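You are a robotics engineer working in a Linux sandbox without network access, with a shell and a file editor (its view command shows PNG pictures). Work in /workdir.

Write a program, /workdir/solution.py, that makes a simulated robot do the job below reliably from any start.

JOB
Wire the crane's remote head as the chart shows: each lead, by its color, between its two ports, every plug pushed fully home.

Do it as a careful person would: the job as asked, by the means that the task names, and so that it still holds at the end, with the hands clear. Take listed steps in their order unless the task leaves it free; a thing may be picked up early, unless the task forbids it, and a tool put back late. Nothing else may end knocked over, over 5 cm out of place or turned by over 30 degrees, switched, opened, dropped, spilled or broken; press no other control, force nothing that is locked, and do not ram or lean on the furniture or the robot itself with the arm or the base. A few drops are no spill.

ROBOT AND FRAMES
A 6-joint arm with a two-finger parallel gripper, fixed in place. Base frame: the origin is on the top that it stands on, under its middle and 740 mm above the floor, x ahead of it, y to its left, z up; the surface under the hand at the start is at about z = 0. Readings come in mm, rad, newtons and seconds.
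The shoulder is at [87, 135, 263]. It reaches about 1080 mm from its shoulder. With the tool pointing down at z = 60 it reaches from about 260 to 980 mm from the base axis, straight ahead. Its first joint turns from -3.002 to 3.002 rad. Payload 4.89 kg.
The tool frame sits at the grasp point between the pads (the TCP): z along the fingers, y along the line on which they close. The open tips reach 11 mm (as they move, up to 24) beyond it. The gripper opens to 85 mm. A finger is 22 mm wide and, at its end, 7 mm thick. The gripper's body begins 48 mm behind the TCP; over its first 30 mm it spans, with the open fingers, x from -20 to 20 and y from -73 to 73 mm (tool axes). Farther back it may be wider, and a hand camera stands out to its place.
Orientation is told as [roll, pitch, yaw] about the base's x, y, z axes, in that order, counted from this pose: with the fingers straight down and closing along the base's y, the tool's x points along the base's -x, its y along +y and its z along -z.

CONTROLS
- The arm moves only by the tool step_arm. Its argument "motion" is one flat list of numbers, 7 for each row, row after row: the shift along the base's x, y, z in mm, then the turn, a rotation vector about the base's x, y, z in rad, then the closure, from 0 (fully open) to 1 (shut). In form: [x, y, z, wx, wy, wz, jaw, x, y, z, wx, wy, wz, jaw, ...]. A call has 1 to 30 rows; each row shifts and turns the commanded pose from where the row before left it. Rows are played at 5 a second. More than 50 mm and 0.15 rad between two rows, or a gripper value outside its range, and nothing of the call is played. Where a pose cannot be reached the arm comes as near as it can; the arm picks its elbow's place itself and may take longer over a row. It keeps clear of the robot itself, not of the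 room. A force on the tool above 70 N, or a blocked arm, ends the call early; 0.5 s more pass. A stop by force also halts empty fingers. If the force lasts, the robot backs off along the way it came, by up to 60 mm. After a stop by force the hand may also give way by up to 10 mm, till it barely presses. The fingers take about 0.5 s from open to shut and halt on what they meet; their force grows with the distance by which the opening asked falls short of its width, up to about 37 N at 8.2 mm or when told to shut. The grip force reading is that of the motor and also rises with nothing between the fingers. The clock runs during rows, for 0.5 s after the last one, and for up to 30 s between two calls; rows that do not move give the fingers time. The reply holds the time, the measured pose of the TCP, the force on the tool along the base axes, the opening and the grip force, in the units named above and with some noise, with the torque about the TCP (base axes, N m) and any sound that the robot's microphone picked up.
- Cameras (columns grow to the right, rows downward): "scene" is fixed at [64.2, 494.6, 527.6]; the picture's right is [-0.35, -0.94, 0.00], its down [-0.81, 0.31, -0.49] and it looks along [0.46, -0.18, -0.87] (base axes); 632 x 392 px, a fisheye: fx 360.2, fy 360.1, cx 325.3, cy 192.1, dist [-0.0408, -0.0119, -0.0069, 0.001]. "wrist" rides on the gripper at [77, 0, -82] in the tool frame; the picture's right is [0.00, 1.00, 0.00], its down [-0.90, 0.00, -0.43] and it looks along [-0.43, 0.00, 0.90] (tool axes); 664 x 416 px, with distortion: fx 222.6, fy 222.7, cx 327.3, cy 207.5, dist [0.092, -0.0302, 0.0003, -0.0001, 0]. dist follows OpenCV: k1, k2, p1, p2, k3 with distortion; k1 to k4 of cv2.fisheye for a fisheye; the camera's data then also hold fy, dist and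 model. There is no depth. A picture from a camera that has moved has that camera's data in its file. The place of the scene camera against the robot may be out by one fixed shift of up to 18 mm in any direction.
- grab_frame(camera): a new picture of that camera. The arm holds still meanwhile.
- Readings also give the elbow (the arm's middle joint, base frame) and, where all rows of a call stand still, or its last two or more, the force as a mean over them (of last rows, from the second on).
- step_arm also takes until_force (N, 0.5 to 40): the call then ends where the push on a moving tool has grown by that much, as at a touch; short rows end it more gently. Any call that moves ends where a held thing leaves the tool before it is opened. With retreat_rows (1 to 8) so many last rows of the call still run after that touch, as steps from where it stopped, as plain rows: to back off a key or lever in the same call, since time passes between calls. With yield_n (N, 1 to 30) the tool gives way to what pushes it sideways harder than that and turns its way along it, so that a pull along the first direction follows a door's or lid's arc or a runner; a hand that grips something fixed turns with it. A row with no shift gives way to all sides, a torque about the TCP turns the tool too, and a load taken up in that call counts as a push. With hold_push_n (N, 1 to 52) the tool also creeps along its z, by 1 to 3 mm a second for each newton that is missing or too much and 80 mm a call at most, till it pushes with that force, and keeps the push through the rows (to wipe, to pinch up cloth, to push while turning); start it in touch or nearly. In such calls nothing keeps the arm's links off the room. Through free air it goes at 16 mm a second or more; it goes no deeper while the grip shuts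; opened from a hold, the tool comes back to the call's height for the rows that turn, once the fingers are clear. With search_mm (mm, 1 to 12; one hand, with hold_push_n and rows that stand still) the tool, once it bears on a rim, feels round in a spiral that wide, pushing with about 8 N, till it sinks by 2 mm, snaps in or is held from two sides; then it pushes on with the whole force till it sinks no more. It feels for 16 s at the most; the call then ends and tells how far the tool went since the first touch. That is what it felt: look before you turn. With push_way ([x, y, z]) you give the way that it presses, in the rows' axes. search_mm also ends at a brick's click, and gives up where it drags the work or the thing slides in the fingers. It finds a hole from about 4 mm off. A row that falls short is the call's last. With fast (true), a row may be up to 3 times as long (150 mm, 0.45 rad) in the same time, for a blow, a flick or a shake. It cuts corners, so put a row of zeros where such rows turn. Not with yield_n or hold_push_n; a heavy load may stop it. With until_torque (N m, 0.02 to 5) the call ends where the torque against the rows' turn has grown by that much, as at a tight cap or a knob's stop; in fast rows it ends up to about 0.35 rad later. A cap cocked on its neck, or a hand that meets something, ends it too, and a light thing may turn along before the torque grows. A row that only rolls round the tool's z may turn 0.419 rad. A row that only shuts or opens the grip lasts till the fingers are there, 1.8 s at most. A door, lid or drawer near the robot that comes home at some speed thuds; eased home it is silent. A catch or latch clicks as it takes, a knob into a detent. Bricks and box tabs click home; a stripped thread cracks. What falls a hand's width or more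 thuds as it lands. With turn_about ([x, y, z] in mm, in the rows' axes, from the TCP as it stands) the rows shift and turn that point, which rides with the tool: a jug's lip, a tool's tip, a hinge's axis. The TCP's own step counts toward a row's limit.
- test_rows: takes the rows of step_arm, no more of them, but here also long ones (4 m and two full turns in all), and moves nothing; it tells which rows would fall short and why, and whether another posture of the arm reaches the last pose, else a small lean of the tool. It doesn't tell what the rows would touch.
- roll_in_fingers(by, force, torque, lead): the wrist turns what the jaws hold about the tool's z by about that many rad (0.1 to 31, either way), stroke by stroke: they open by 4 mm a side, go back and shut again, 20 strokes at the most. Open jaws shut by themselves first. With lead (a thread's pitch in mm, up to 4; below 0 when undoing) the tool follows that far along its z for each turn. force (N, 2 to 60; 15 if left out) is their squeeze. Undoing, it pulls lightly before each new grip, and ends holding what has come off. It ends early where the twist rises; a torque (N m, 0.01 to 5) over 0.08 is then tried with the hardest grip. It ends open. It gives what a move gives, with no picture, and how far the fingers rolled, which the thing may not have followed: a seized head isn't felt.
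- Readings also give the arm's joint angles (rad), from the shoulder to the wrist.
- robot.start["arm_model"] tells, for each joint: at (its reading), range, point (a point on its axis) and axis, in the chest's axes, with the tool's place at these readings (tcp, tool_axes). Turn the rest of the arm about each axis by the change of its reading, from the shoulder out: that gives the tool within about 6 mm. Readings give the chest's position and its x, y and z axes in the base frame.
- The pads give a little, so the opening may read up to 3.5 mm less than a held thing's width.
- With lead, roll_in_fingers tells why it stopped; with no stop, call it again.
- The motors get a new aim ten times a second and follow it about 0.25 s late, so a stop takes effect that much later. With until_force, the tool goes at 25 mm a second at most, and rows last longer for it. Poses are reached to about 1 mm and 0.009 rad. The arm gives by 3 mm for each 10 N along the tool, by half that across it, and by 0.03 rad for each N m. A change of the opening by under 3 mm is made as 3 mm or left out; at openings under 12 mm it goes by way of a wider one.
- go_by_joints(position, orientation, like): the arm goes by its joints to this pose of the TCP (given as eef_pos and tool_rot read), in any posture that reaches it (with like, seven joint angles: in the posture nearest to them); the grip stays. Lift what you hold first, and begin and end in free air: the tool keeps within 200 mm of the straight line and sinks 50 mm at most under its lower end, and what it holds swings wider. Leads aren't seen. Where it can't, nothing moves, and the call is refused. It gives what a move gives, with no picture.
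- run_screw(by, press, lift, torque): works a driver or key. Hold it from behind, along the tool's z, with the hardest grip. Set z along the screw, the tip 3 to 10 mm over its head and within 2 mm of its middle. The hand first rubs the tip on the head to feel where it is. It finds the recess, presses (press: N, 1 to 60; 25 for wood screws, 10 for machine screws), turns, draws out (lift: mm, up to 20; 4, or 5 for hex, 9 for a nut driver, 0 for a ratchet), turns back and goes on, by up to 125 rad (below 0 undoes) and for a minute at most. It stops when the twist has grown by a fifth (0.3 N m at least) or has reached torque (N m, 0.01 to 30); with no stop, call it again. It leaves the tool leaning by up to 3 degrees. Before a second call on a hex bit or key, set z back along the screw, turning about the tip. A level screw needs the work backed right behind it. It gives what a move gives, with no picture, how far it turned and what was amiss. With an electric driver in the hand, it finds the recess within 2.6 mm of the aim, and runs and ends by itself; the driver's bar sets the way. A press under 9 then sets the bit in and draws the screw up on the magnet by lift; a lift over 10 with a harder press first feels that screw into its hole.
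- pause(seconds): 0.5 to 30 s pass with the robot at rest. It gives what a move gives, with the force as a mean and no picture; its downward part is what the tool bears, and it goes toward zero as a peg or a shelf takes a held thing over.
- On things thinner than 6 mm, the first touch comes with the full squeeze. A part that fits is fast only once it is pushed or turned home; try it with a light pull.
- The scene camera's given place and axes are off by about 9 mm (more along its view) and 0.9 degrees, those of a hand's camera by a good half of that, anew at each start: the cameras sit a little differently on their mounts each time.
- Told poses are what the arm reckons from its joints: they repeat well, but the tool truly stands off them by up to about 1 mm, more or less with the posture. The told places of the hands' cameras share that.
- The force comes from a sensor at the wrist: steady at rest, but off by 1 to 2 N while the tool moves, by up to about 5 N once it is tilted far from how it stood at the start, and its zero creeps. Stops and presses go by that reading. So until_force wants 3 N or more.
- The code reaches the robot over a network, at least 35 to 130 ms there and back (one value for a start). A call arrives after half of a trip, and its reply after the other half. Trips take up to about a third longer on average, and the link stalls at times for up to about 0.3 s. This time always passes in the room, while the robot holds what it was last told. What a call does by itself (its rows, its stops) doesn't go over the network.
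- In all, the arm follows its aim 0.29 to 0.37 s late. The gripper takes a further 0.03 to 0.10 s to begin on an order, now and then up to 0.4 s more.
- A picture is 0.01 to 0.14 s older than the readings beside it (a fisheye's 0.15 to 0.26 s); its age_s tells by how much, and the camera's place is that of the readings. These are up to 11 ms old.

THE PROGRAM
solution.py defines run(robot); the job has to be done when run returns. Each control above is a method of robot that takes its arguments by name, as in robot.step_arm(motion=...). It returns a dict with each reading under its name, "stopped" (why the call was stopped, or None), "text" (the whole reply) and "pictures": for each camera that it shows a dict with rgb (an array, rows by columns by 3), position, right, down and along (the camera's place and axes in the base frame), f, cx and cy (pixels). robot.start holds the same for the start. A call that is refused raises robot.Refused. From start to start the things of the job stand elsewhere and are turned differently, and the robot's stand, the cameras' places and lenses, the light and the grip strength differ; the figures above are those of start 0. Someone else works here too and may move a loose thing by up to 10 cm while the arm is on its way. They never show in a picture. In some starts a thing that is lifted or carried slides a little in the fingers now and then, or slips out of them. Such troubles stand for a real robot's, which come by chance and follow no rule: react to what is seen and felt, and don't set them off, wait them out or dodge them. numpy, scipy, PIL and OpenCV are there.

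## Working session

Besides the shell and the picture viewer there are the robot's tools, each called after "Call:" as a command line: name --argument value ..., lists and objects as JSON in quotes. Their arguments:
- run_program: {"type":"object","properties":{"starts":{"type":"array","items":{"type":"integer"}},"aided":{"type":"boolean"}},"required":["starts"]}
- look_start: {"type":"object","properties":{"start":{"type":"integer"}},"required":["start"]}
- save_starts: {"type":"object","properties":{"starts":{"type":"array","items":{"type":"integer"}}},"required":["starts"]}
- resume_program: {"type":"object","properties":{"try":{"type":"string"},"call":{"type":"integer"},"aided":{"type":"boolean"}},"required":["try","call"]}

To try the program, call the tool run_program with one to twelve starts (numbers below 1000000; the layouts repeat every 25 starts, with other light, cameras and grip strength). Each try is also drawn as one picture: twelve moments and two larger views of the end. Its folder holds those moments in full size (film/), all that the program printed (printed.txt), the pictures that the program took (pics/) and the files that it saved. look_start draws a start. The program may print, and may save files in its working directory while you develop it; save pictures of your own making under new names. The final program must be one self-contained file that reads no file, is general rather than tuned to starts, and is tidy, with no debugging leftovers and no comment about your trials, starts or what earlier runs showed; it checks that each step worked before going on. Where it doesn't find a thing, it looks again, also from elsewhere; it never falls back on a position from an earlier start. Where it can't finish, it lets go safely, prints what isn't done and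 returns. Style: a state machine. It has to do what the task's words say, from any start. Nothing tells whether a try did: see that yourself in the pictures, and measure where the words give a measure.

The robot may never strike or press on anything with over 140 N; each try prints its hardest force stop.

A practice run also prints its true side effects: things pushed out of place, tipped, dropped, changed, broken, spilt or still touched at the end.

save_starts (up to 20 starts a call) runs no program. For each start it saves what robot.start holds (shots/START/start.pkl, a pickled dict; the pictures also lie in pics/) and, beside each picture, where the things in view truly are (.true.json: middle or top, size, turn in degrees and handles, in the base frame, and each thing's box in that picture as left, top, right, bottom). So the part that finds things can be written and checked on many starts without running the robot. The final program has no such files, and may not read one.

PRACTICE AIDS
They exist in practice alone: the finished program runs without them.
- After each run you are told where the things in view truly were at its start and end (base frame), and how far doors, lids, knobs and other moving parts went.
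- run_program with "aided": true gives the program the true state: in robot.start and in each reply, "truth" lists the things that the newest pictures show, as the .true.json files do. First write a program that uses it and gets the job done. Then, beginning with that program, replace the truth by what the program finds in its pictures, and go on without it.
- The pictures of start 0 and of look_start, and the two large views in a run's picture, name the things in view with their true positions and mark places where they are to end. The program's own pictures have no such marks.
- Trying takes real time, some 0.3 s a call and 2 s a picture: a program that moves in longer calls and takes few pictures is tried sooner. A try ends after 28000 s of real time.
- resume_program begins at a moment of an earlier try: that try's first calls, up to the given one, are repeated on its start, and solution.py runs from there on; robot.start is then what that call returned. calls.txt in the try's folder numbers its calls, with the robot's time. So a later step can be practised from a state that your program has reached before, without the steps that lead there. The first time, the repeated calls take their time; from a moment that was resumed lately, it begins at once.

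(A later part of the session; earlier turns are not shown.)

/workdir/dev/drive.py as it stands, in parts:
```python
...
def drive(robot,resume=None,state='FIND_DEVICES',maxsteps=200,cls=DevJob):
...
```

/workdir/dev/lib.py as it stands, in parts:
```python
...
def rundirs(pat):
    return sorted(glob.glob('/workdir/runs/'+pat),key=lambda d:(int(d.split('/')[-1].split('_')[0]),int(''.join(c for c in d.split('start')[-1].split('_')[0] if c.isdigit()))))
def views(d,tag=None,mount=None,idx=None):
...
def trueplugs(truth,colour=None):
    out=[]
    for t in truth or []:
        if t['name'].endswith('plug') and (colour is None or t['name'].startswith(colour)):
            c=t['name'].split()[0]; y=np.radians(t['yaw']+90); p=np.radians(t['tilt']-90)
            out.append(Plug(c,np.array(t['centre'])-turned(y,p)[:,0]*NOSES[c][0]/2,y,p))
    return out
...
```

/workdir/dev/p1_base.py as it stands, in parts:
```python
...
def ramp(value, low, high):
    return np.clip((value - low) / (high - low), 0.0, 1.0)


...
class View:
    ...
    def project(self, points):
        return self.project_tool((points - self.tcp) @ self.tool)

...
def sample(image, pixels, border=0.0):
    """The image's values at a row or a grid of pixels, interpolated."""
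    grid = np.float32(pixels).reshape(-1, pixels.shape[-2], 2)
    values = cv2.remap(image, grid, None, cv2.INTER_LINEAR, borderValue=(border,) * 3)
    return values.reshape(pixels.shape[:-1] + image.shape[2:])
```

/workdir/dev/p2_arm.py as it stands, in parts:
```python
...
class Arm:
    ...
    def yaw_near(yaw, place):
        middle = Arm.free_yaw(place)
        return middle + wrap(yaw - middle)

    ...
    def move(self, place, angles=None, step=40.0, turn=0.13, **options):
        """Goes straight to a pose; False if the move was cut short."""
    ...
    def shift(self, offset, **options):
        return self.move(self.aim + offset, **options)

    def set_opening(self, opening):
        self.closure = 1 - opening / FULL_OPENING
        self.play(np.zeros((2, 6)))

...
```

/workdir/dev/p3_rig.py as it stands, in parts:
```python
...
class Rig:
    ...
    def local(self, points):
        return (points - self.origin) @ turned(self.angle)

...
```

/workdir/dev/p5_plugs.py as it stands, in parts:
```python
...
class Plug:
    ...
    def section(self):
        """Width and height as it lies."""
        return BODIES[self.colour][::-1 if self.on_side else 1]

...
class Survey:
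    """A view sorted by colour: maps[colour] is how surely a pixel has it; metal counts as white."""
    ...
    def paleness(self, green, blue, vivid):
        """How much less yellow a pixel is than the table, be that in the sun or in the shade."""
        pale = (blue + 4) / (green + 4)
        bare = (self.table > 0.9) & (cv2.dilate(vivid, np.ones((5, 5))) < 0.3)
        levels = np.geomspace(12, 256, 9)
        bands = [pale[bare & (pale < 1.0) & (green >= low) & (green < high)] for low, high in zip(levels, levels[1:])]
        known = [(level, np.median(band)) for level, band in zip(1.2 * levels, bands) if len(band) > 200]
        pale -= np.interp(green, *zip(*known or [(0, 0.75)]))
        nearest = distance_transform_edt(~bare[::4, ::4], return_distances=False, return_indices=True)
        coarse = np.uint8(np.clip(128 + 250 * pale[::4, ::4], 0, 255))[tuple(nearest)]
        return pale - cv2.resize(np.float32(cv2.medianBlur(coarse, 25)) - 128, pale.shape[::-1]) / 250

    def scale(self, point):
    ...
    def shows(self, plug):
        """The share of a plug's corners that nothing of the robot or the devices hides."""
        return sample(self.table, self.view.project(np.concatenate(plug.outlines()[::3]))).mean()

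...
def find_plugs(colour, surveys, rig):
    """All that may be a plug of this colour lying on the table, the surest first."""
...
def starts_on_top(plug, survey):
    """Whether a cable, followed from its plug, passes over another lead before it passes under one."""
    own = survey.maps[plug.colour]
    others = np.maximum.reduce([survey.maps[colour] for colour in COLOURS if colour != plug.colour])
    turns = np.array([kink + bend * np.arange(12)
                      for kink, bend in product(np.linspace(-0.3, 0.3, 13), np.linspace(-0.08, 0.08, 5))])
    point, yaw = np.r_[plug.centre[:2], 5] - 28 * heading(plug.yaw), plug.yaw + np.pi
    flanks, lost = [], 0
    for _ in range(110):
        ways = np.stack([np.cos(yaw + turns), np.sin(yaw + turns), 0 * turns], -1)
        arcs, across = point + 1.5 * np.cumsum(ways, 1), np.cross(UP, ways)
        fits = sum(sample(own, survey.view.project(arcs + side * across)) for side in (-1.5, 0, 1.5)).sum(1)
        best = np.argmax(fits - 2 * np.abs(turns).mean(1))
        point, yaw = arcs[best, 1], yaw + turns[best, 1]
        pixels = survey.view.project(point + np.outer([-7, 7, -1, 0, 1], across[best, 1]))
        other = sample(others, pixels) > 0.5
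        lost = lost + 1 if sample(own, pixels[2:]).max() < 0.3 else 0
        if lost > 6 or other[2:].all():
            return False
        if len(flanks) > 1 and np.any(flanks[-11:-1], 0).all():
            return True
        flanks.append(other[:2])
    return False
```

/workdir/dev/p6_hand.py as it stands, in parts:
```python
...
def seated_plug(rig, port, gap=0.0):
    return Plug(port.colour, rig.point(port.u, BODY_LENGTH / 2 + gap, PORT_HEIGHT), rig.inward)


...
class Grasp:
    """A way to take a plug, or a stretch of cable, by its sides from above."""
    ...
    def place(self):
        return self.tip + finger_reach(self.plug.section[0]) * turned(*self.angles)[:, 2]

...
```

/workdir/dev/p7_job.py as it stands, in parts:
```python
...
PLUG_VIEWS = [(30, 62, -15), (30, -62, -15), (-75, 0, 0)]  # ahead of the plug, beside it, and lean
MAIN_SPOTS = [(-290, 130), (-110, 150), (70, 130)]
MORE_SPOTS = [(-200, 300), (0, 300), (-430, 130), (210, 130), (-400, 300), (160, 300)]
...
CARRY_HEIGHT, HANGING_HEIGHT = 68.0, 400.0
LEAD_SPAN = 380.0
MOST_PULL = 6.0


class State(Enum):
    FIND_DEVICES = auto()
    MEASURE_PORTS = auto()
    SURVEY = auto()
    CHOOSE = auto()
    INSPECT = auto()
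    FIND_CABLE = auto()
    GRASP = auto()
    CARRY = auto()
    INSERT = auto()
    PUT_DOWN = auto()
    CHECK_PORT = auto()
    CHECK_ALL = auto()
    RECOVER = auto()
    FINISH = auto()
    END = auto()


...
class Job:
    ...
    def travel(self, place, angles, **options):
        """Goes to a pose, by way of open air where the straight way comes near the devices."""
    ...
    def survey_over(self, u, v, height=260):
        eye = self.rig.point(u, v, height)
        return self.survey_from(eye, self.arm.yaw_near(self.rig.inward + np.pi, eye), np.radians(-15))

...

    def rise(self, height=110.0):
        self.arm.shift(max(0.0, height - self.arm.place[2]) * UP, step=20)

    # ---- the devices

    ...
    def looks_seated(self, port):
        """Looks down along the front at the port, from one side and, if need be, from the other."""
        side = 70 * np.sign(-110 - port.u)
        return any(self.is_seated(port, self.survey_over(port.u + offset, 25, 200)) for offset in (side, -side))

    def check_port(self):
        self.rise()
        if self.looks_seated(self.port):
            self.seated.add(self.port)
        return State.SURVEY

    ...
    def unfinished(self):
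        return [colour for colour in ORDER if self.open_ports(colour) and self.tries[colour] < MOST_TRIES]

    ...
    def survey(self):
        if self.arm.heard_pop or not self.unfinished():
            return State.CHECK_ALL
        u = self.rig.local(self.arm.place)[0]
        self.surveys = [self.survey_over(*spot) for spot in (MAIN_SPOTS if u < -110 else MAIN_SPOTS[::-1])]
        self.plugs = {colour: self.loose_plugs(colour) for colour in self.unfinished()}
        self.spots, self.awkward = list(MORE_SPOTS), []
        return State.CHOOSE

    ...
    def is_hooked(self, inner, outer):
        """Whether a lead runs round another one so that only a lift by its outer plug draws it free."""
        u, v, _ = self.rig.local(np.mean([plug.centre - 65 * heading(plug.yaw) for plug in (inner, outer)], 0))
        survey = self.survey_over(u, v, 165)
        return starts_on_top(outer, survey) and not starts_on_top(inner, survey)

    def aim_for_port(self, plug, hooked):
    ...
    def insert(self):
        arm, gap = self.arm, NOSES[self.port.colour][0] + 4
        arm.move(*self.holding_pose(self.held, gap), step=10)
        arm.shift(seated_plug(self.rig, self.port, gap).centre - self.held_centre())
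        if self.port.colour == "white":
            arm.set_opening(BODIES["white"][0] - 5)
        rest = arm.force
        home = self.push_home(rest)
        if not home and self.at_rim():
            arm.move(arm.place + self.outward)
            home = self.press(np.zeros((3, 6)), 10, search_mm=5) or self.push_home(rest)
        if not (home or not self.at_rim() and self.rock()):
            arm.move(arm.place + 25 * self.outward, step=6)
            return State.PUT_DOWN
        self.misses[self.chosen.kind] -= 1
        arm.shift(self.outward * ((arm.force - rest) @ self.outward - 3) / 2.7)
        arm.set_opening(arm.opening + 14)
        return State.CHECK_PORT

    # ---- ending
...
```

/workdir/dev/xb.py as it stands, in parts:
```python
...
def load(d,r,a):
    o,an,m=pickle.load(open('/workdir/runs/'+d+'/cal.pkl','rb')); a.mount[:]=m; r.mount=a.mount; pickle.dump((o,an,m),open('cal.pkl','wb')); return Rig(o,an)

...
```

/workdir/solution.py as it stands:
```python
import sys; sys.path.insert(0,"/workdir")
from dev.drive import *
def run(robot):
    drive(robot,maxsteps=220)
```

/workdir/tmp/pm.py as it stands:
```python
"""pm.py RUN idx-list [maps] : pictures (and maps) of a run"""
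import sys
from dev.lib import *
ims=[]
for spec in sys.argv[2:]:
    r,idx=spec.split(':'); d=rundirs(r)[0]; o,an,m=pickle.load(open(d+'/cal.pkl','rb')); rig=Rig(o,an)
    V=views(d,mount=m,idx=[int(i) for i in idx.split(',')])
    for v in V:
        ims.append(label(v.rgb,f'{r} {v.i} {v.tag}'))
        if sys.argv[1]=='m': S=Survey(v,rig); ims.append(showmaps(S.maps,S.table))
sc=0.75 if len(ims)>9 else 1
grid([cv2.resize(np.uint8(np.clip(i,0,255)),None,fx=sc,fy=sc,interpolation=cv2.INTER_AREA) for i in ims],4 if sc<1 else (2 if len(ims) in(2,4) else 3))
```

View /workdir/tmp/g.png

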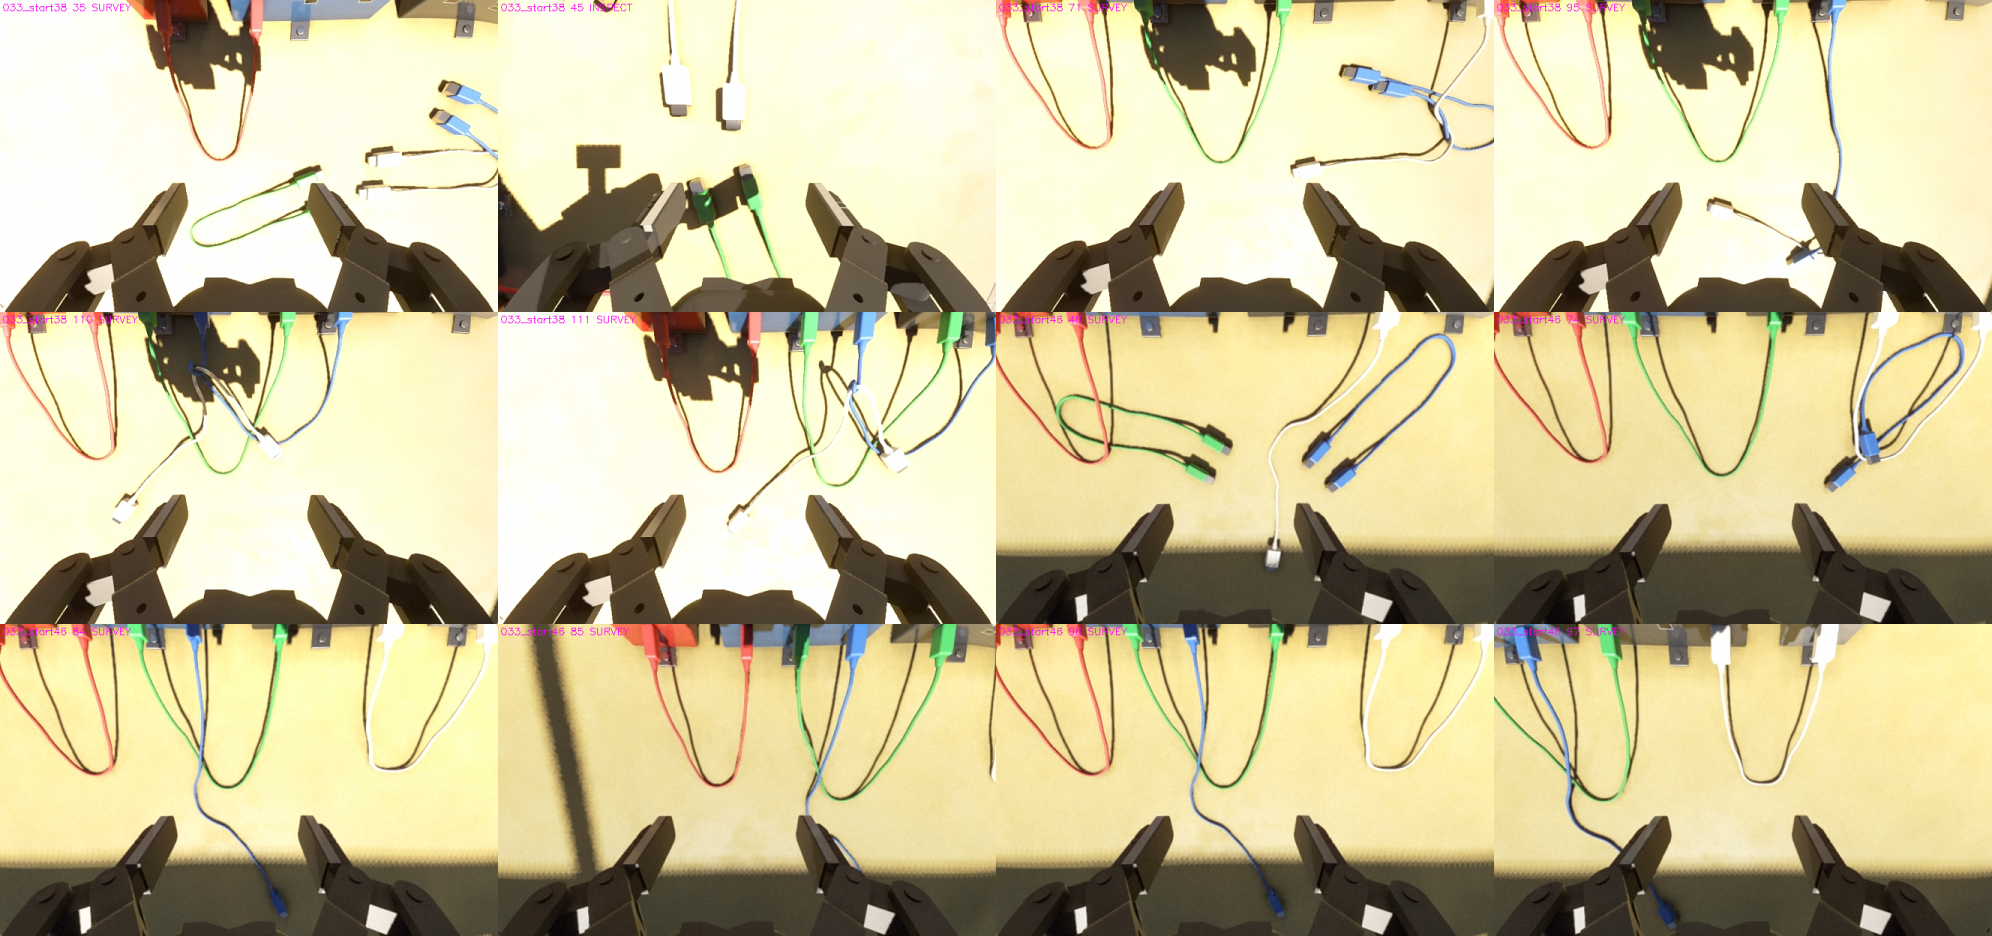

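```bash
cd /workdir && python - <<'E'
import sys; sys.path.insert(0,'/workdir')
from dev.lib import *
d=rundirs('033_start38')[0]; o,an,m=pickle.load(open(d+'/cal.pkl','rb')); rig=Rig(o,an)
for v in views(d,mount=m,idx=[35,36,43,45,71,72,111,139,145]):
    s=Survey(v,rig); t=s.table>.9; b=v.rgb[...,2]
    print(v.i,v.tag,'tableB',np.percentile(b[t&(v.rgb[...,1]>240)],[10,50,90]),'noise%.1f'%np.median(np.abs(np.float32(b)-cv2.GaussianBlur(np.float32(b),(0,0),3))[t]),end=' ')
    for p in trueplugs(v.truth,'white'):
        if p.centre[2]<15 and s.shows(p)>.8:
            q=v.project((p.centre+6*UP)[None]); x,y=np.int32(q[0]); print(v.rgb[y-1:y+2,x-1:x+2].mean((0,1)).round(),'bg',np.median(v.rgb[max(y-30,0):y+30,max(x-30,0):x+30],(0,1)),'str%.2f'%sample(s.strengths['white'],q)[0],end=' ')
    print()
E
```

```text
35 SURVEY tableB [213. 237. 253.] noise1.1 [255. 255. 255.] bg [255. 255. 239.] str0.17 [255. 254. 255.] bg [255. 255. 226.] str0.47 
36 SURVEY tableB [209. 234. 250.] noise1.2 [255. 254. 255.] bg [255. 255. 243.] str0.06 [255. 255. 254.] bg [255. 255. 235.] str0.16 
43 CHOOSE tableB [198. 207. 217.] noise1.2 [254. 251. 248.] bg [247. 234. 193.] str0.94 
45 INSPECT tableB [208. 225. 237.] noise1.0 [254. 254. 254.] bg [255. 255. 222.] str0.72 [255. 254. 254.] bg [255. 255. 245.] str0.75 
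71 SURVEY tableB [196. 218. 232.] noise1.3 [255. 255. 255.] bg [255. 254. 220.] str0.53 
72 SURVEY tableB [210. 234. 251.] noise1.3 
111 SURVEY tableB [209. 233. 248.] noise1.3 [255. 255. 255.] bg [255. 255. 241.] str0.02 [255. 255. 255.] bg [255. 255. 221.] str0.73 
139 SURVEY tableB [209. 232. 248.] noise1.2 
145 CHOOSE tableB [201. 221. 236.] noise1.2 
```

```bash
cd /workdir && cat > tmp/wv.py <<'E'
import sys; sys.path.insert(0,'/workdir')
from dev.lib import *
for r in sys.argv[1:]:
    d=rundirs(r)[0]; o,an,m=pickle.load(open(d+'/cal.pkl','rb')); rig=Rig(o,an); V=views(d,mount=m,tag='SURVEY'); out=[]
    for k in range(0,min(len(V),24),3):
        S=[Survey(v,rig) for v in V[k:k+3]]; T=[p for v in V[k:k+3] for p in trueplugs(v.truth,'white')]
        P=find_plugs('white',S,rig); good=[p for p in P if any(np.linalg.norm(p.centre-q.centre)<10 for q in T)]
        out.append(','.join('%.2f'%p.match for p in good)+'/%.2f'%max([p.match for p in P if p not in good]+[0]))
    print(r,' '.join(out))
E
python tmp/wv.py 033_start38 033_start35 033_start71; python - <<'E'
def sub(f,a,b,n=1):
    s=open(f).read(); assert s.count(a)>=1,(f,a); open(f,'w').write(s.replace(a,b,n))
sub('/workdir/dev/p5_plugs.py','''        pale -= np.interp(green, *zip(*known or [(0, 0.75)]))
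        nearest = distance_transform_edt(~bare[::4, ::4], return_distances=False, return_indices=True)
        coarse = np.uint8(np.clip(128 + 250 * pale[::4, ::4], 0, 255))[tuple(nearest)]
        return pale - cv2.resize(np.float32(cv2.medianBlur(coarse, 25)) - 128, pale.shape[::-1]) / 250
''','''        table = np.interp(green, *zip(*known or [(0, 0.75)]))
        nearest = distance_transform_edt(~bare[::4, ::4], return_distances=False, return_indices=True)
        coarse = np.uint8(np.clip(128 + 250 * (pale - table)[::4, ::4], 0, 255))[tuple(nearest)]
        table += cv2.resize(np.float32(cv2.medianBlur(coarse, 25)) - 128, pale.shape[::-1]) / 250
        headroom = np.clip(5 * (1 - table) + ramp(-green, -252, -240), 0.3, 1)  # little is left where it is overexposed
        return (pale - table) / headroom
''')
sub('/workdir/dev/p7_job.py','LEAD_SPAN = 380.0','LEAD_SPAN = 490.0')
E
python tmp/wv.py 033_start38 033_start35 033_start71;  python tmp/pm.py m 033_start38:35,36,42,43,45,111
```

```text
033_start38 0.79,0.78/0.20 0.78,0.40/0.21 0.64,0.27/0.22 0.75/0.24 0.72/0.23 0.63/0.23 /0.35 0.51,0.44/0.26
033_start35 0.86,0.85/0.50 0.79,0.76/0.54 0.78,0.77/0.54 0.81/0.43 0.82/0.62 0.76/0.00 0.77/0.46 0.74/0.39
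033_start71 0.83,0.78/0.26 0.83,0.80/0.26 0.83,0.79/0.26 /0.44 /0.52 /0.59 /0.58 /0.41
033_start38 0.80,0.79/0.77 0.79,0.39/0.77 0.79,0.74/0.71 0.74/0.77 0.75/0.71 0.75/0.76 0.74/0.79 0.72,0.71/0.77
033_start35 0.86,0.83/0.50 0.77,0.66,0.65/0.79 0.77,0.75/0.77 0.79/0.70 0.76/0.73 0.76/0.75 0.76/0.72 0.75/0.60
033_start71 0.83,0.78/0.75 0.83,0.80/0.78 0.83,0.79/0.78 0.49/0.78 /0.80 /0.67 /0.82 /0.82
```

View /workdir/tmp/g.png

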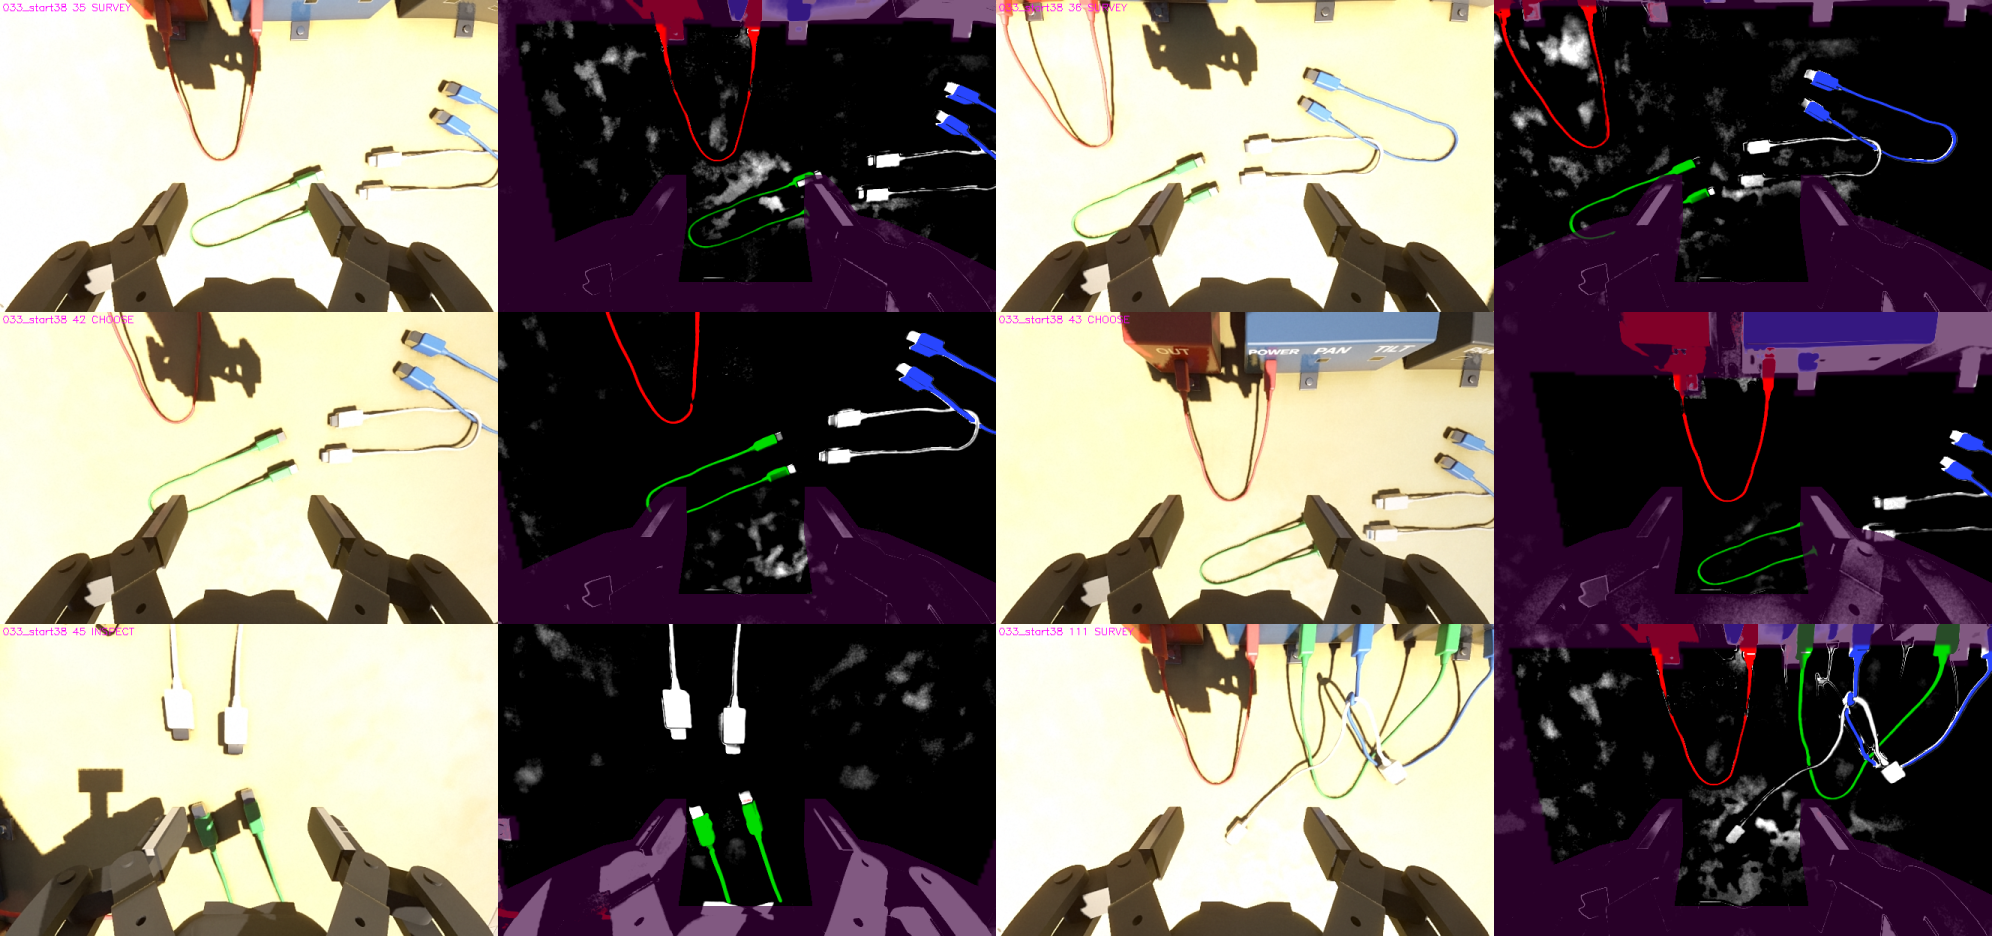

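```bash
cd /workdir && python - <<'E'
def sub(f,a,b,n=1):
    s=open(f).read(); assert s.count(a)>=1,(f,a); open(f,'w').write(s.replace(a,b,n))
sub('/workdir/dev/p5_plugs.py','''        table += cv2.resize(np.float32(cv2.medianBlur(coarse, 25)) - 128, pale.shape[::-1]) / 250
        headroom = np.clip(5 * (1 - table) + ramp(-green, -252, -240), 0.3, 1)  # little is left where it is overexposed
        return (pale - table) / headroom
''','''        return pale - table - cv2.resize(np.float32(cv2.medianBlur(coarse, 25)) - 128, pale.shape[::-1]) / 250
''')
E
grep "PIC 4[0-6]" runs/033_start38/moves.txt | tr '\n' ';'; python tmp/pm.py m 033_start38:44
```

```text
125 PIC 40 CHOOSE;127 PIC 41 CHOOSE;129 PIC 42 CHOOSE;131 PIC 43 CHOOSE;133 PIC 44 CHOOSE;135 PIC 45 INSPECT;137 PIC 46 INSPECT;
```

View /workdir/tmp/g.png

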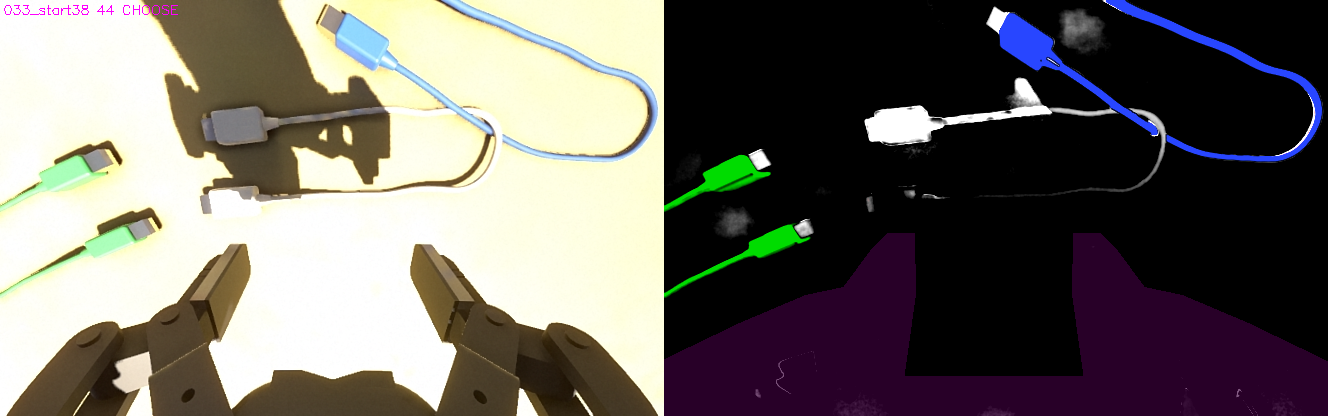

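```bash
cd /workdir && python - <<'E'
def sub(f,a,b,n=1):
    s=open(f).read(); assert s.count(a)>=1,(f,a); open(f,'w').write(s.replace(a,b,n))
P='dev/p5_plugs.py'; J='dev/p7_job.py'
sub(P,'''passes over another lead before it passes under one."""''','''passes over another lead before it passes under one.

    None if the cable is lost from sight before that is known.
    """''')
sub(P,'''        if lost > 6 or other[2:].all():
            return False
''','''        if lost > 6:
            return None
        if other[2:].all():
            return False
''')
sub(J,'''        survey = self.survey_over(u, v, 165)
        return starts_on_top(outer, survey) and not starts_on_top(inner, survey)
''','''        on_top = dict.fromkeys((inner, outer))
        for along, out in LEAD_VIEWS:
            survey = self.survey_over(u + along, v + out, 165)
            on_top.update({plug: starts_on_top(plug, survey) for plug in on_top if on_top[plug] is None})
            if None not in on_top.values():
                break
        return bool(on_top[outer] and not on_top[inner])
''')
sub(J,'MAIN_SPOTS = ','LEAD_VIEWS = [(0, 0), (0, 70), (70, 30), (-70, 30)]  # u and v from its middle\nMAIN_SPOTS = ')
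E
cat > tmp/build.sh <<'E'
cd /workdir && cat dev/p[0-9]*.py > solution.py && python -c "import ast;ast.parse(open('solution.py').read())" && wc -l solution.py && awk 'length>122{print FILENAME": "FNR": "length}' solution.py
E
sh tmp/build.sh; python -m pyflakes solution.py 2>&1 | head
```

```text
1462 solution.py
solution.py: 481: 125
solution.py: 590: 127
solution.py: 622: 135
solution.py: 893: 124
solution.py: 1058: 125
solution.py: 1108: 123
solution.py: 1132: 123
solution.py: 1192: 123
solution.py: 1300: 124
python3.13: No module named pyflakes
```

Call:
run_program --starts '[100,101,103,104,106,109]'

```text
start 100: the program ran to its end; ended at 524 s after 370 calls; force stops 0; side effects: none; picture: runs/034_start100/film.png
truly, at the start (base frame, mm): red lead middle [781.0, 295.0, 3.0]; red plug middle [678.0, 345.0, 7.0], turned 77.0 degrees; red plug middle [666.0, 295.0, 7.0], turned 77.0 degrees; green lead middle [726.0, 425.0, 3.0]; green plug middle [598.0, 457.0, 7.0], turned 88.0 degrees; green plug middle [596.0, 405.0, 7.0], turned 88.0 degrees; blue lead middle [379.0, 549.0, 3.0]; blue plug middle [500.0, 499.0, 7.0], turned -124.0 degrees; blue plug middle [471.0, 456.0, 7.0], turned -124.0 degrees; white lead middle [336.0, 317.0, 3.0]; white plug middle [447.0, 347.0, 7.0], turned -89.0 degrees; white plug middle [449.0, 295.0, 7.0], turned -89.0 degrees
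truly, at the end (base frame, mm): red lead middle [752.0, 350.0, 22.0]; red plug middle [700.0, 241.0, 40.0], turned 180.0 degrees; red plug middle [805.0, 241.0, 40.0], turned -180.0 degrees; green lead middle [564.0, 362.0, 19.0]; green plug middle [485.0, 240.0, 39.0], turned 180.0 degrees; green plug middle [640.0, 240.0, 40.0], turned -180.0 degrees; blue lead middle [501.0, 362.0, 20.0]; blue plug middle [580.0, 240.0, 39.0], turned -180.0 degrees; blue plug middle [425.0, 239.0, 40.0], turned 180.0 degrees; white lead middle [308.0, 349.0, 20.0]; white plug middle [365.0, 242.0, 40.0], turned -180.0 degrees; white plug middle [250.0, 242.0, 39.0], turned 179.0 degrees; wiring chart middle [520.0, -19.0, 183.0], turned 180.0 degrees
All eight plugs are home.

start 101: the program ran to its end; ended at 764 s after 487 calls; force stops 0; side effects: none; picture: runs/034_start101/film.png
truly, at the start (base frame, mm): red lead middle [246.0, -721.0, 3.0]; red plug middle [238.0, -606.0, 7.0], turned 17.0 degrees; red plug middle [188.0, -622.0, 7.0], turned 17.0 degrees; green lead middle [394.0, -791.0, 3.0]; green plug middle [392.0, -659.0, 7.0], turned 12.0 degrees; green plug middle [341.0, -670.0, 7.0], turned 12.0 degrees; blue lead middle [323.0, -379.0, 3.0]; blue plug middle [301.0, -508.0, 7.0], turned 159.0 degrees; blue plug middle [253.0, -490.0, 7.0], turned 159.0 degrees; white lead middle [335.0, -470.0, 10.0]; white plug middle [349.0, -583.0, 7.0], turned 169.0 degrees; white plug middle [298.0, -573.0, 7.0], turned 169.0 degrees
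truly, at the end (base frame, mm): red lead middle [250.0, -803.0, 22.0]; red plug middle [141.0, -750.0, 40.0], turned 90.0 degrees; red plug middle [141.0, -855.0, 40.0], turned 90.0 degrees; green lead middle [262.0, -614.0, 20.0]; green plug middle [140.0, -535.0, 40.0], turned 90.0 degrees; green plug middle [139.0, -690.0, 40.0], turned 90.0 degrees; blue lead middle [262.0, -551.0, 21.0]; blue plug middle [139.0, -630.0, 40.0], turned 90.0 degrees; blue plug middle [140.0, -475.0, 40.0], turned 90.0 degrees; white lead middle [247.0, -348.0, 25.0]; white plug middle [143.0, -415.0, 40.0], turned 90.0 degrees; white plug middle [142.0, -300.0, 39.0], turned 89.0 degrees; wiring chart middle [-119.0, -570.0, 183.0], turned 90.0 degrees
All eight plugs are home.

start 103: the program ran to its end; ended at 540 s after 378 calls; force stops 0; side effects: none; picture: runs/034_start103/film.png
truly, at the start (base frame, mm): red lead middle [758.0, -333.0, 3.0]; red plug middle [711.0, -228.0, 7.0], turned 37.0 degrees; red plug middle [669.0, -259.0, 7.0], turned 37.0 degrees; green lead middle [620.0, -215.0, 3.0]; green plug middle [559.0, -164.0, 7.0], turned 15.0 degrees; green plug middle [509.0, -177.0, 7.0], turned 15.0 degrees; blue lead middle [462.0, 38.0, 3.0]; blue plug middle [587.0, -2.0, 7.0], turned -119.0 degrees; blue plug middle [562.0, -47.0, 7.0], turned -119.0 degrees; white lead middle [552.0, -58.0, 3.0]; white plug middle [657.0, -97.0, 7.0], turned -157.0 degrees; white plug middle [609.0, -117.0, 7.0], turned -157.0 degrees; wiring chart middle [336.0, -418.0, 183.0], turned 136.0 degrees
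truly, at the end (base frame, mm): red lead middle [744.0, -321.0, 22.0]; red plug middle [630.0, -360.0, 40.0], turned 135.0 degrees; red plug middle [705.0, -434.0, 40.0], turned 135.0 degrees; green lead middle [589.0, -163.0, 20.0]; green plug middle [477.0, -209.0, 40.0], turned 135.0 degrees; green plug middle [586.0, -318.0, 40.0], turned 135.0 degrees; blue lead middle [575.0, -134.0, 20.0]; blue plug middle [544.0, -276.0, 40.0], turned 135.0 degrees; blue plug middle [434.0, -166.0, 40.0], turned 135.0 degrees; white lead middle [390.0, 6.0, 25.0]; white plug middle [393.0, -122.0, 40.0], turned 135.0 degrees; white plug middle [312.0, -42.0, 40.0], turned 135.0 degrees; wiring chart middle [336.0, -418.0, 183.0], turned 136.0 degrees
All eight plugs are home.

start 104: the program ran to its end; ended at 694 s after 421 calls; force stops 0; side effects: none; picture: runs/034_start104/film.png
truly, at the start (base frame, mm): red lead middle [827.0, 310.0, 3.0]; red plug middle [735.0, 379.0, 7.0], turned 66.0 degrees; red plug middle [714.0, 331.0, 7.0], turned 66.0 degrees; green lead middle [711.0, 384.0, 3.0]; green plug middle [582.0, 410.0, 7.0], turned 90.0 degrees; green plug middle [582.0, 358.0, 7.0], turned 90.0 degrees; blue lead middle [261.0, 356.0, 3.0]; blue plug middle [389.0, 387.0, 7.0], turned -88.0 degrees; blue plug middle [391.0, 335.0, 7.0], turned -88.0 degrees; white lead middle [400.0, 334.0, 3.0]; white plug middle [514.0, 349.0, 7.0], turned -96.0 degrees; white plug middle [509.0, 298.0, 7.0], turned -95.0 degrees
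truly, at the end (base frame, mm): red lead middle [752.0, 349.0, 20.0]; red plug middle [700.0, 241.0, 40.0], turned 180.0 degrees; red plug middle [805.0, 241.0, 40.0], turned 180.0 degrees; green lead middle [565.0, 362.0, 20.0]; green plug middle [485.0, 239.0, 40.0], turned 180.0 degrees; green plug middle [640.0, 239.0, 40.0], turned -180.0 degrees; blue lead middle [452.0, 319.0, 40.0]; blue plug middle [580.0, 239.0, 40.0], turned 0.0 degrees; blue plug middle [425.0, 240.0, 40.0], turned -180.0 degrees; white lead middle [314.0, 323.0, 33.0]; white plug middle [365.0, 242.0, 40.0], turned -1.0 degrees; white plug middle [250.0, 242.0, 40.0], turned 178.0 degrees; wiring chart middle [541.0, -20.0, 183.0], turned 180.0 degrees
All eight plugs are home.

start 106: the program ran to its end; ended at 634 s after 427 calls; force stops 0; side effects: none; picture: runs/034_start106/film.png
truly, at the start (base frame, mm): red lead middle [823.0, -366.0, 3.0]; red plug middle [720.0, -315.0, 7.0], turned 77.0 degrees; red plug middle [708.0, -365.0, 7.0], turned 77.0 degrees; green lead middle [603.0, -272.0, 3.0]; green plug middle [565.0, -152.0, 7.0], turned 20.0 degrees; green plug middle [516.0, -170.0, 7.0], turned 20.0 degrees; blue lead middle [547.0, 113.0, 3.0]; blue plug middle [612.0, -1.0, 7.0], turned -162.0 degrees; blue plug middle [563.0, -17.0, 7.0], turned -162.0 degrees; white lead middle [411.0, 11.0, 3.0]; white plug middle [507.0, -53.0, 7.0], turned -137.0 degrees; white plug middle [469.0, -88.0, 7.0], turned -137.0 degrees
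truly, at the end (base frame, mm): red lead middle [744.0, -320.0, 22.0]; red plug middle [630.0, -360.0, 40.0], turned 135.0 degrees; red plug middle [704.0, -434.0, 40.0], turned 135.0 degrees; green lead middle [612.0, -172.0, 20.0]; green plug middle [477.0, -209.0, 40.0], turned 135.0 degrees; green plug middle [586.0, -318.0, 40.0], turned 135.0 degrees; blue lead middle [575.0, -134.0, 21.0]; blue plug middle [544.0, -276.0, 40.0], turned 135.0 degrees; blue plug middle [434.0, -167.0, 40.0], turned 135.0 degrees; white lead middle [428.0, -6.0, 21.0]; white plug middle [394.0, -123.0, 40.0], turned 135.0 degrees; white plug middle [312.0, -42.0, 40.0], turned 135.0 degrees; wiring chart middle [319.0, -416.0, 183.0], turned 135.0 degrees
All eight plugs are home.

start 109: the program ran to its end; ended at 867 s after 507 calls; force stops 0; side effects: none; picture: runs/034_start109/film.png
truly, at the start (base frame, mm): red lead middle [259.0, -841.0, 12.0]; red plug middle [317.0, -756.0, 6.0], turned -37.0 degrees; red plug middle [276.0, -725.0, 6.0], turned -37.0 degrees; green lead middle [370.0, -770.0, 3.0]; green plug middle [462.0, -676.0, 7.0], turned -33.0 degrees; green plug middle [419.0, -647.0, 7.0], turned -33.0 degrees; blue lead middle [396.0, -440.0, 3.0]; blue plug middle [335.0, -504.0, 7.0], turned 170.0 degrees; blue plug middle [284.0, -495.0, 7.0], turned 170.0 degrees; white lead middle [359.0, -318.0, 3.0]; white plug middle [358.0, -433.0, 6.0], turned 166.0 degrees; white plug middle [308.0, -421.0, 6.0], turned 166.0 degrees; wiring chart middle [-19.0, -570.0, 183.0], turned 90.0 degrees
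truly, at the end (base frame, mm): red lead middle [347.0, -788.0, 21.0]; red plug middle [242.0, -750.0, 39.0], turned 90.0 degrees; red plug middle [241.0, -855.0, 40.0], turned 10.0 degrees; green lead middle [358.0, -624.0, 31.0]; green plug middle [239.0, -535.0, 40.0], turned -90.0 degrees; green plug middle [240.0, -690.0, 40.0], turned 90.0 degrees; blue lead middle [335.0, -596.0, 18.0]; blue plug middle [240.0, -630.0, 40.0], turned 90.0 degrees; blue plug middle [240.0, -475.0, 40.0], turned 90.0 degrees; white lead middle [349.0, -358.0, 22.0]; white plug middle [241.0, -415.0, 40.0], turned 90.0 degrees; white plug middle [242.0, -300.0, 40.0], turned 90.0 degrees; wiring chart middle [-19.0, -570.0, 183.0], turned 90.0 degrees
All eight plugs are home.
```

```bash
cd /workdir && cat > tmp/dep.py <<'E'
import sys; sys.path.insert(0,'/workdir')
from dev.lib import *
from collections import defaultdict
R=defaultdict(list); shown=0
for d in sum([rundirs(p) for p in sys.argv[1:]],[]):
    o,an,m=pickle.load(open(d+'/cal.pkl','rb')); n=int(d.split('start')[-1]); an=np.round(an/(np.pi/4))*np.pi/4
    rig=Rig(np.r_[np.round(o[:2]/5)*5,0],an); meta=pickle.load(open(d+'/meta.pkl','rb')); last={}
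    for x in meta[-8:]:
        for t in x['truth'] or []:
            if t['name'].endswith('plug'):
                u,v,z=rig.local(np.array(t['centre'])); p=min(PORTS,key=lambda p:abs(p.u-u))
                if v<25 and z>30:
                    last[p]=v-16+NOSES[p.colour][0]/2
                    if not shown: print(t); shown=1
    for p,g in last.items(): R[p.colour].append((round(g,1),n,p.u))
for c,r in R.items(): print(c,sorted(Counter(float(g) for g,_,_ in r).items()),[(float(g),n,u) for g,n,u in sorted(r)[-3:]])
E
python tmp/dep.py '029_*' '031_*' '033_*'
```

```text
{'name': 'red plug', 'centre': [241.0, -750.0, 40.0], 'size': [13.0, 13.0, 42.0], 'yaw': 90.0, 'tilt': 91, 'foot_top_z': [33.0, 47.0]}
red [(-2.0, 1), (-1.0, 3), (-0.4, 2), (-0.0, 28), (0.3, 2), (1.0, 10)] [(1.0, 21, 60), (1.0, 21, 165), (1.0, 30, 165)]
green [(-1.5, 2), (-0.5, 19), (-0.3, 4), (0.5, 21)] [(0.5, 46, 0), (0.5, 71, -155), (0.5, 71, 0)]
blue [(-1.5, 4), (-0.5, 18), (-0.3, 4), (0.5, 16), (1.5, 2)] [(0.5, 71, -215), (1.5, 46, -60), (1.5, 71, -60)]
white [(-1.5, 6), (-0.9, 1), (-0.5, 11), (-0.2, 2), (0.5, 23), (1.5, 2), (2.5, 1)] [(1.5, 21, -275), (1.5, 71, -390), (2.5, 13, -275)]
```

```bash
cd /workdir && cp solution.py old/sol_034.py && python - <<'E'
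def sub(f,a,b,n=1):
    s=open(f).read(); assert s.count(a)>=1,(f,a); open(f,'w').write(s.replace(a,b,n))
J='dev/p7_job.py'
sub(J,'    CHECK_ALL = auto()\n','    PRESS_HOME = auto()\n    CHECK_ALL = auto()\n')
sub(J,'''        if self.arm.heard_pop or not self.unfinished():
            return State.CHECK_ALL
''','''        if self.arm.heard_pop:
            return State.CHECK_ALL
        if not self.unfinished():
            return State.PRESS_HOME
''')
sub(J,'''        arm.shift(self.outward * ((arm.force - rest) @ self.outward - 3) / 2.7)
        arm.set_opening(arm.opening + 14)
        return State.CHECK_PORT
''','''        self.release(rest)
        return State.CHECK_PORT

    def release(self, rest):
        """Eases the push on a seated plug, opens the fingers and lifts the hand."""
        arm = self.arm
        arm.shift(self.outward * max(0.0, (arm.force - rest) @ self.outward - 3) / GIVE)
        arm.set_opening(arm.opening + 14)
        self.rise()

    def press_home(self):
        """Pushes each seated plug once more, as the work on the others may have drawn it back a little."""
        arm = self.arm
        for port in sorted(self.seated, key=PORTS.index):
            plug = seated_plug(self.rig, port)
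            grasp = Grasp(plug, arm.yaw_near(self.rig.inward, plug.centre), 0.0, 0.0, 4.0, 3.0, plug.section[0] + 14)
            arm.closure = 1 - grasp.opening / FULL_OPENING
            if self.travel(grasp.place + 50 * UP, grasp.angles) and arm.move(grasp.place, step=8, until_force=5):
                rest = arm.force
                arm.set_opening(0)
                if arm.opening > min(plug.section) - 2:
                    arm.shift(-9 * self.outward, step=1.5, until_force=15)
                self.release(rest)
            self.rise()
        return State.CHECK_ALL
''')
sub(J,'''        self.rise()
        if self.looks_seated(self.port):''','''        if self.looks_seated(self.port):''')
sub(J,'MOST_PULL = 6.0\n','MOST_PULL = 6.0\nGIVE = 2.7  # N for each mm that the arm and the pads give under a push\n')
sub(J,'''    def rise(self, height=110.0):
        self.arm.shift(max(0.0, height - self.arm.place[2]) * UP, step=20)
''','''    def rise(self, height=110.0):
        if self.arm.place[2] < height - 2:
            self.arm.shift((height - self.arm.place[2]) * UP, step=20)
''')
E
python - <<'E'
import pickle
for s in (46,71): print(pickle.load(open('/workdir/runs/033_start%d/hist.pkl'%s,'rb'))[-3:])
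E
cat > solution.py <<'E'
import sys; sys.path.insert(0,"/workdir")
from dev.drive import *
def run(robot):
    d='033_start46'; h=pickle.load(open('/workdir/runs/'+d+'/hist.pkl','rb'))
    drive(robot,resume=(d,h[-3]['call']),state='SURVEY')
E
```

```text
[{'call': 429, 'next': 'CHECK_ALL', 'seated': [5, 7, 4, 3, 0, 1, 6, 2]}, {'call': 451, 'next': 'FINISH', 'seated': [5, 7, 4, 3, 0, 1, 6, 2]}, {'call': 453, 'next': 'END', 'seated': [5, 7, 4, 3, 0, 1, 6, 2]}]
[{'call': 455, 'next': 'CHECK_ALL', 'seated': [4, 7, 0, 2, 1, 6, 5, 3]}, {'call': 477, 'next': 'FINISH', 'seated': [4, 7, 0, 2, 1, 6, 5, 3]}, {'call': 479, 'next': 'END', 'seated': [4, 7, 0, 2, 1, 6, 5, 3]}]
```

Call:
resume_program --try "033_start46" --call 429 --aided true

```text
start 46: the program ran to its end; ended at 812 s after 80 calls; force stops 0; side effects: none; picture: runs/035_start46/film.png
truly, at the start (base frame, mm): red lead middle [767.0, 287.0, 3.0]; red plug middle [664.0, 335.0, 7.0], turned 75.0 degrees; red plug middle [650.0, 285.0, 7.0], turned 75.0 degrees; green lead middle [691.0, 365.0, 3.0]; green plug middle [586.0, 436.0, 7.0], turned 59.0 degrees; green plug middle [560.0, 391.0, 7.0], turned 59.0 degrees; blue lead middle [291.0, 346.0, 4.0]; blue plug middle [374.0, 446.0, 7.0], turned -55.0 degrees; blue plug middle [409.0, 407.0, 7.0], turned -50.0 degrees; white lead middle [264.0, 309.0, 6.0]; white plug middle [378.0, 339.0, 7.0], turned -84.0 degrees; white plug middle [373.0, 286.0, 7.0], turned -86.0 degrees; wiring chart middle [520.0, -19.0, 183.0], turned 180.0 degrees
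truly, at the end (base frame, mm): red lead middle [749.0, 350.0, 22.0]; red plug middle [700.0, 241.0, 40.0], turned -180.0 degrees; red plug middle [805.0, 241.0, 40.0], turned -180.0 degrees; green lead middle [555.0, 361.0, 20.0]; green plug middle [485.0, 239.0, 40.0], turned -180.0 degrees; green plug middle [640.0, 240.0, 40.0], turned -180.0 degrees; blue lead middle [505.0, 362.0, 21.0]; blue plug middle [580.0, 239.0, 40.0], turned -180.0 degrees; blue plug middle [425.0, 239.0, 40.0], turned 180.0 degrees; white lead middle [309.0, 349.0, 16.0]; white plug middle [365.0, 242.0, 39.0], turned -180.0 degrees; white plug middle [250.0, 243.0, 39.0], turned 180.0 degrees
 | 8 {}
```

```bash
cd /workdir && grep PRESS_HOME runs/035_start46/moves.txt | sed -n '22,28p;43,56p' | cut -c1-250 | sed 's/PRESS_HOME//; s/q7 [-0-9.]*//; s/the commanded pose.*//'
```

```text
451  t 733.2 3 {} [580.1, 250.1, 106.7] [0.0, -0.005, -1.573] F [0.6, 0.2, 0.0] w 28.9 0.1   []
452  t 736.0 8 {'until_force': 5} [579.7, 249.9, 57.2] [-0.002, -0.005, -1.573] F [0.6, -1.0, 0.4] w 28.9 0.1   []
453  t 737.3 2 {} [580.0, 249.9, 57.3] [0.0, -0.005, -1.573] F [2.2, -0.3, 0.7] w 15.2 35.8   ['mean force: [1.54, -0.53, 0.35]']
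454  t 739.3 7 {'until_force': 15} [579.9, 247.3, 57.6] [0.0, 0.01, -1.571] F [0.1, 0.3, -0.4] w 15.2 36.0  stopped in row 7: the force on the tool changed by as much as was asked; the commanded pos []
455  t 740.3 2 {} [579.9, 247.3, 57.6] [0.0, 0.01, -1.571] F [0.2, -0.4, -0.5] w 15.2 36.2   ['mean force: [0.15, -0.05, -0.29]']
456  t 741.6 2 {} [579.9, 247.4, 57.6] [0.0, 0.01, -1.571] F [0.2, -0.4, -0.3] w 28.9 0.2   ['mean force: [0.05, -0.18, -0.34]']
457  t 743.0 4 {} [579.6, 247.4, 110.6] [0.0, 0.01, -1.571] F [0.5, 0.2, -0.1] w 28.9 0.1   []
472  t 765.8 3 {} [365.1, 250.0, 107.8] [0.002, -0.002, -1.578] F [0.4, -1.0, -0.2] w 34.8 0.1   []
473  t 768.7 8 {'until_force': 5} [365.2, 249.9, 57.4] [0.0, -0.002, -1.578] F [0.7, -0.6, -0.4] w 34.8 0.1   []
474  t 769.9 2 {} [364.9, 249.9, 57.6] [0.0, -0.002, -1.569] F [5.0, 1.5, -7.5] w 21.2 35.9   ['mean force: [0.03, -0.34, 2.01]']
475  t 770.6 7 {'until_force': 15} [364.8, 249.9, 57.2] [0.0, -0.002, -1.569] F [-4.2, -1.4, 12.2] w 20.8 35.7  stopped in row 1: the force on the tool changed by as much as was asked; the commanded pos []
476  t 771.7 2 {} [364.8, 249.9, 57.1] [0.0, -0.002, -1.569] F [4.4, 1.7, -2.8] w 20.8 36.0   ['mean force: [-0.25, -0.65, 3.15]']
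477  t 772.9 2 {} [364.8, 249.9, 57.0] [0.0, -0.002, -1.569] F [0.1, -0.6, -0.1] w 34.8 0.0   ['mean force: [0.0, -0.42, 0.05]']
478  t 774.4 4 {} [364.5, 249.7, 110.1] [0.0, -0.002, -1.569] F [0.5, -0.2, -0.8] w 34.8 0.1   []
479  t 775.8 4 {} [249.9, 250.2, 106.8] [-0.002, 0.0, -1.576] F [0.3, -0.4, -0.6] w 34.8 0.1   []
480  t 778.7 8 {'until_force': 5} [249.8, 250.2, 57.8] [0.0, 0.0, -1.576] F [0.7, -0.5, 0.3] w 34.8 0.1   []
481  t 779.9 2 {} [250.0, 250.4, 57.5] [0.001, 0.002, -1.575] F [-2.9, -1.8, 17.1] w 20.8 35.9   ['mean force: [1.29, -0.23, 1.84]']
482  t 780.7 7 {'until_force': 15} [250.0, 250.6, 57.4] [0.0, 0.0, -1.577] F [-1.7, -4.6, -0.5] w 20.8 35.5  stopped in row 1: the force on the tool changed by as much as was asked; the commanded pos []
483  t 781.8 2 {} [250.0, 250.6, 57.2] [-0.002, 0.002, -1.576] F [1.9, -0.8, -7.7] w 20.8 36.2   ['mean force: [0.61, 0.57, 2.24]']
484  t 783.7 2 {} [250.1, 250.7, 57.2] [-0.002, 0.0, -1.576] F [0.5, -0.5, -0.4] w 34.8 0.0   ['mean force: [0.35, -0.31, -0.09]']
485  t 785.2 4 {} [249.4, 250.6, 111.0] [-0.002, 0.002, -1.576] F [0.4, 0.1, -0.6] w 34.8 0.0   []
```

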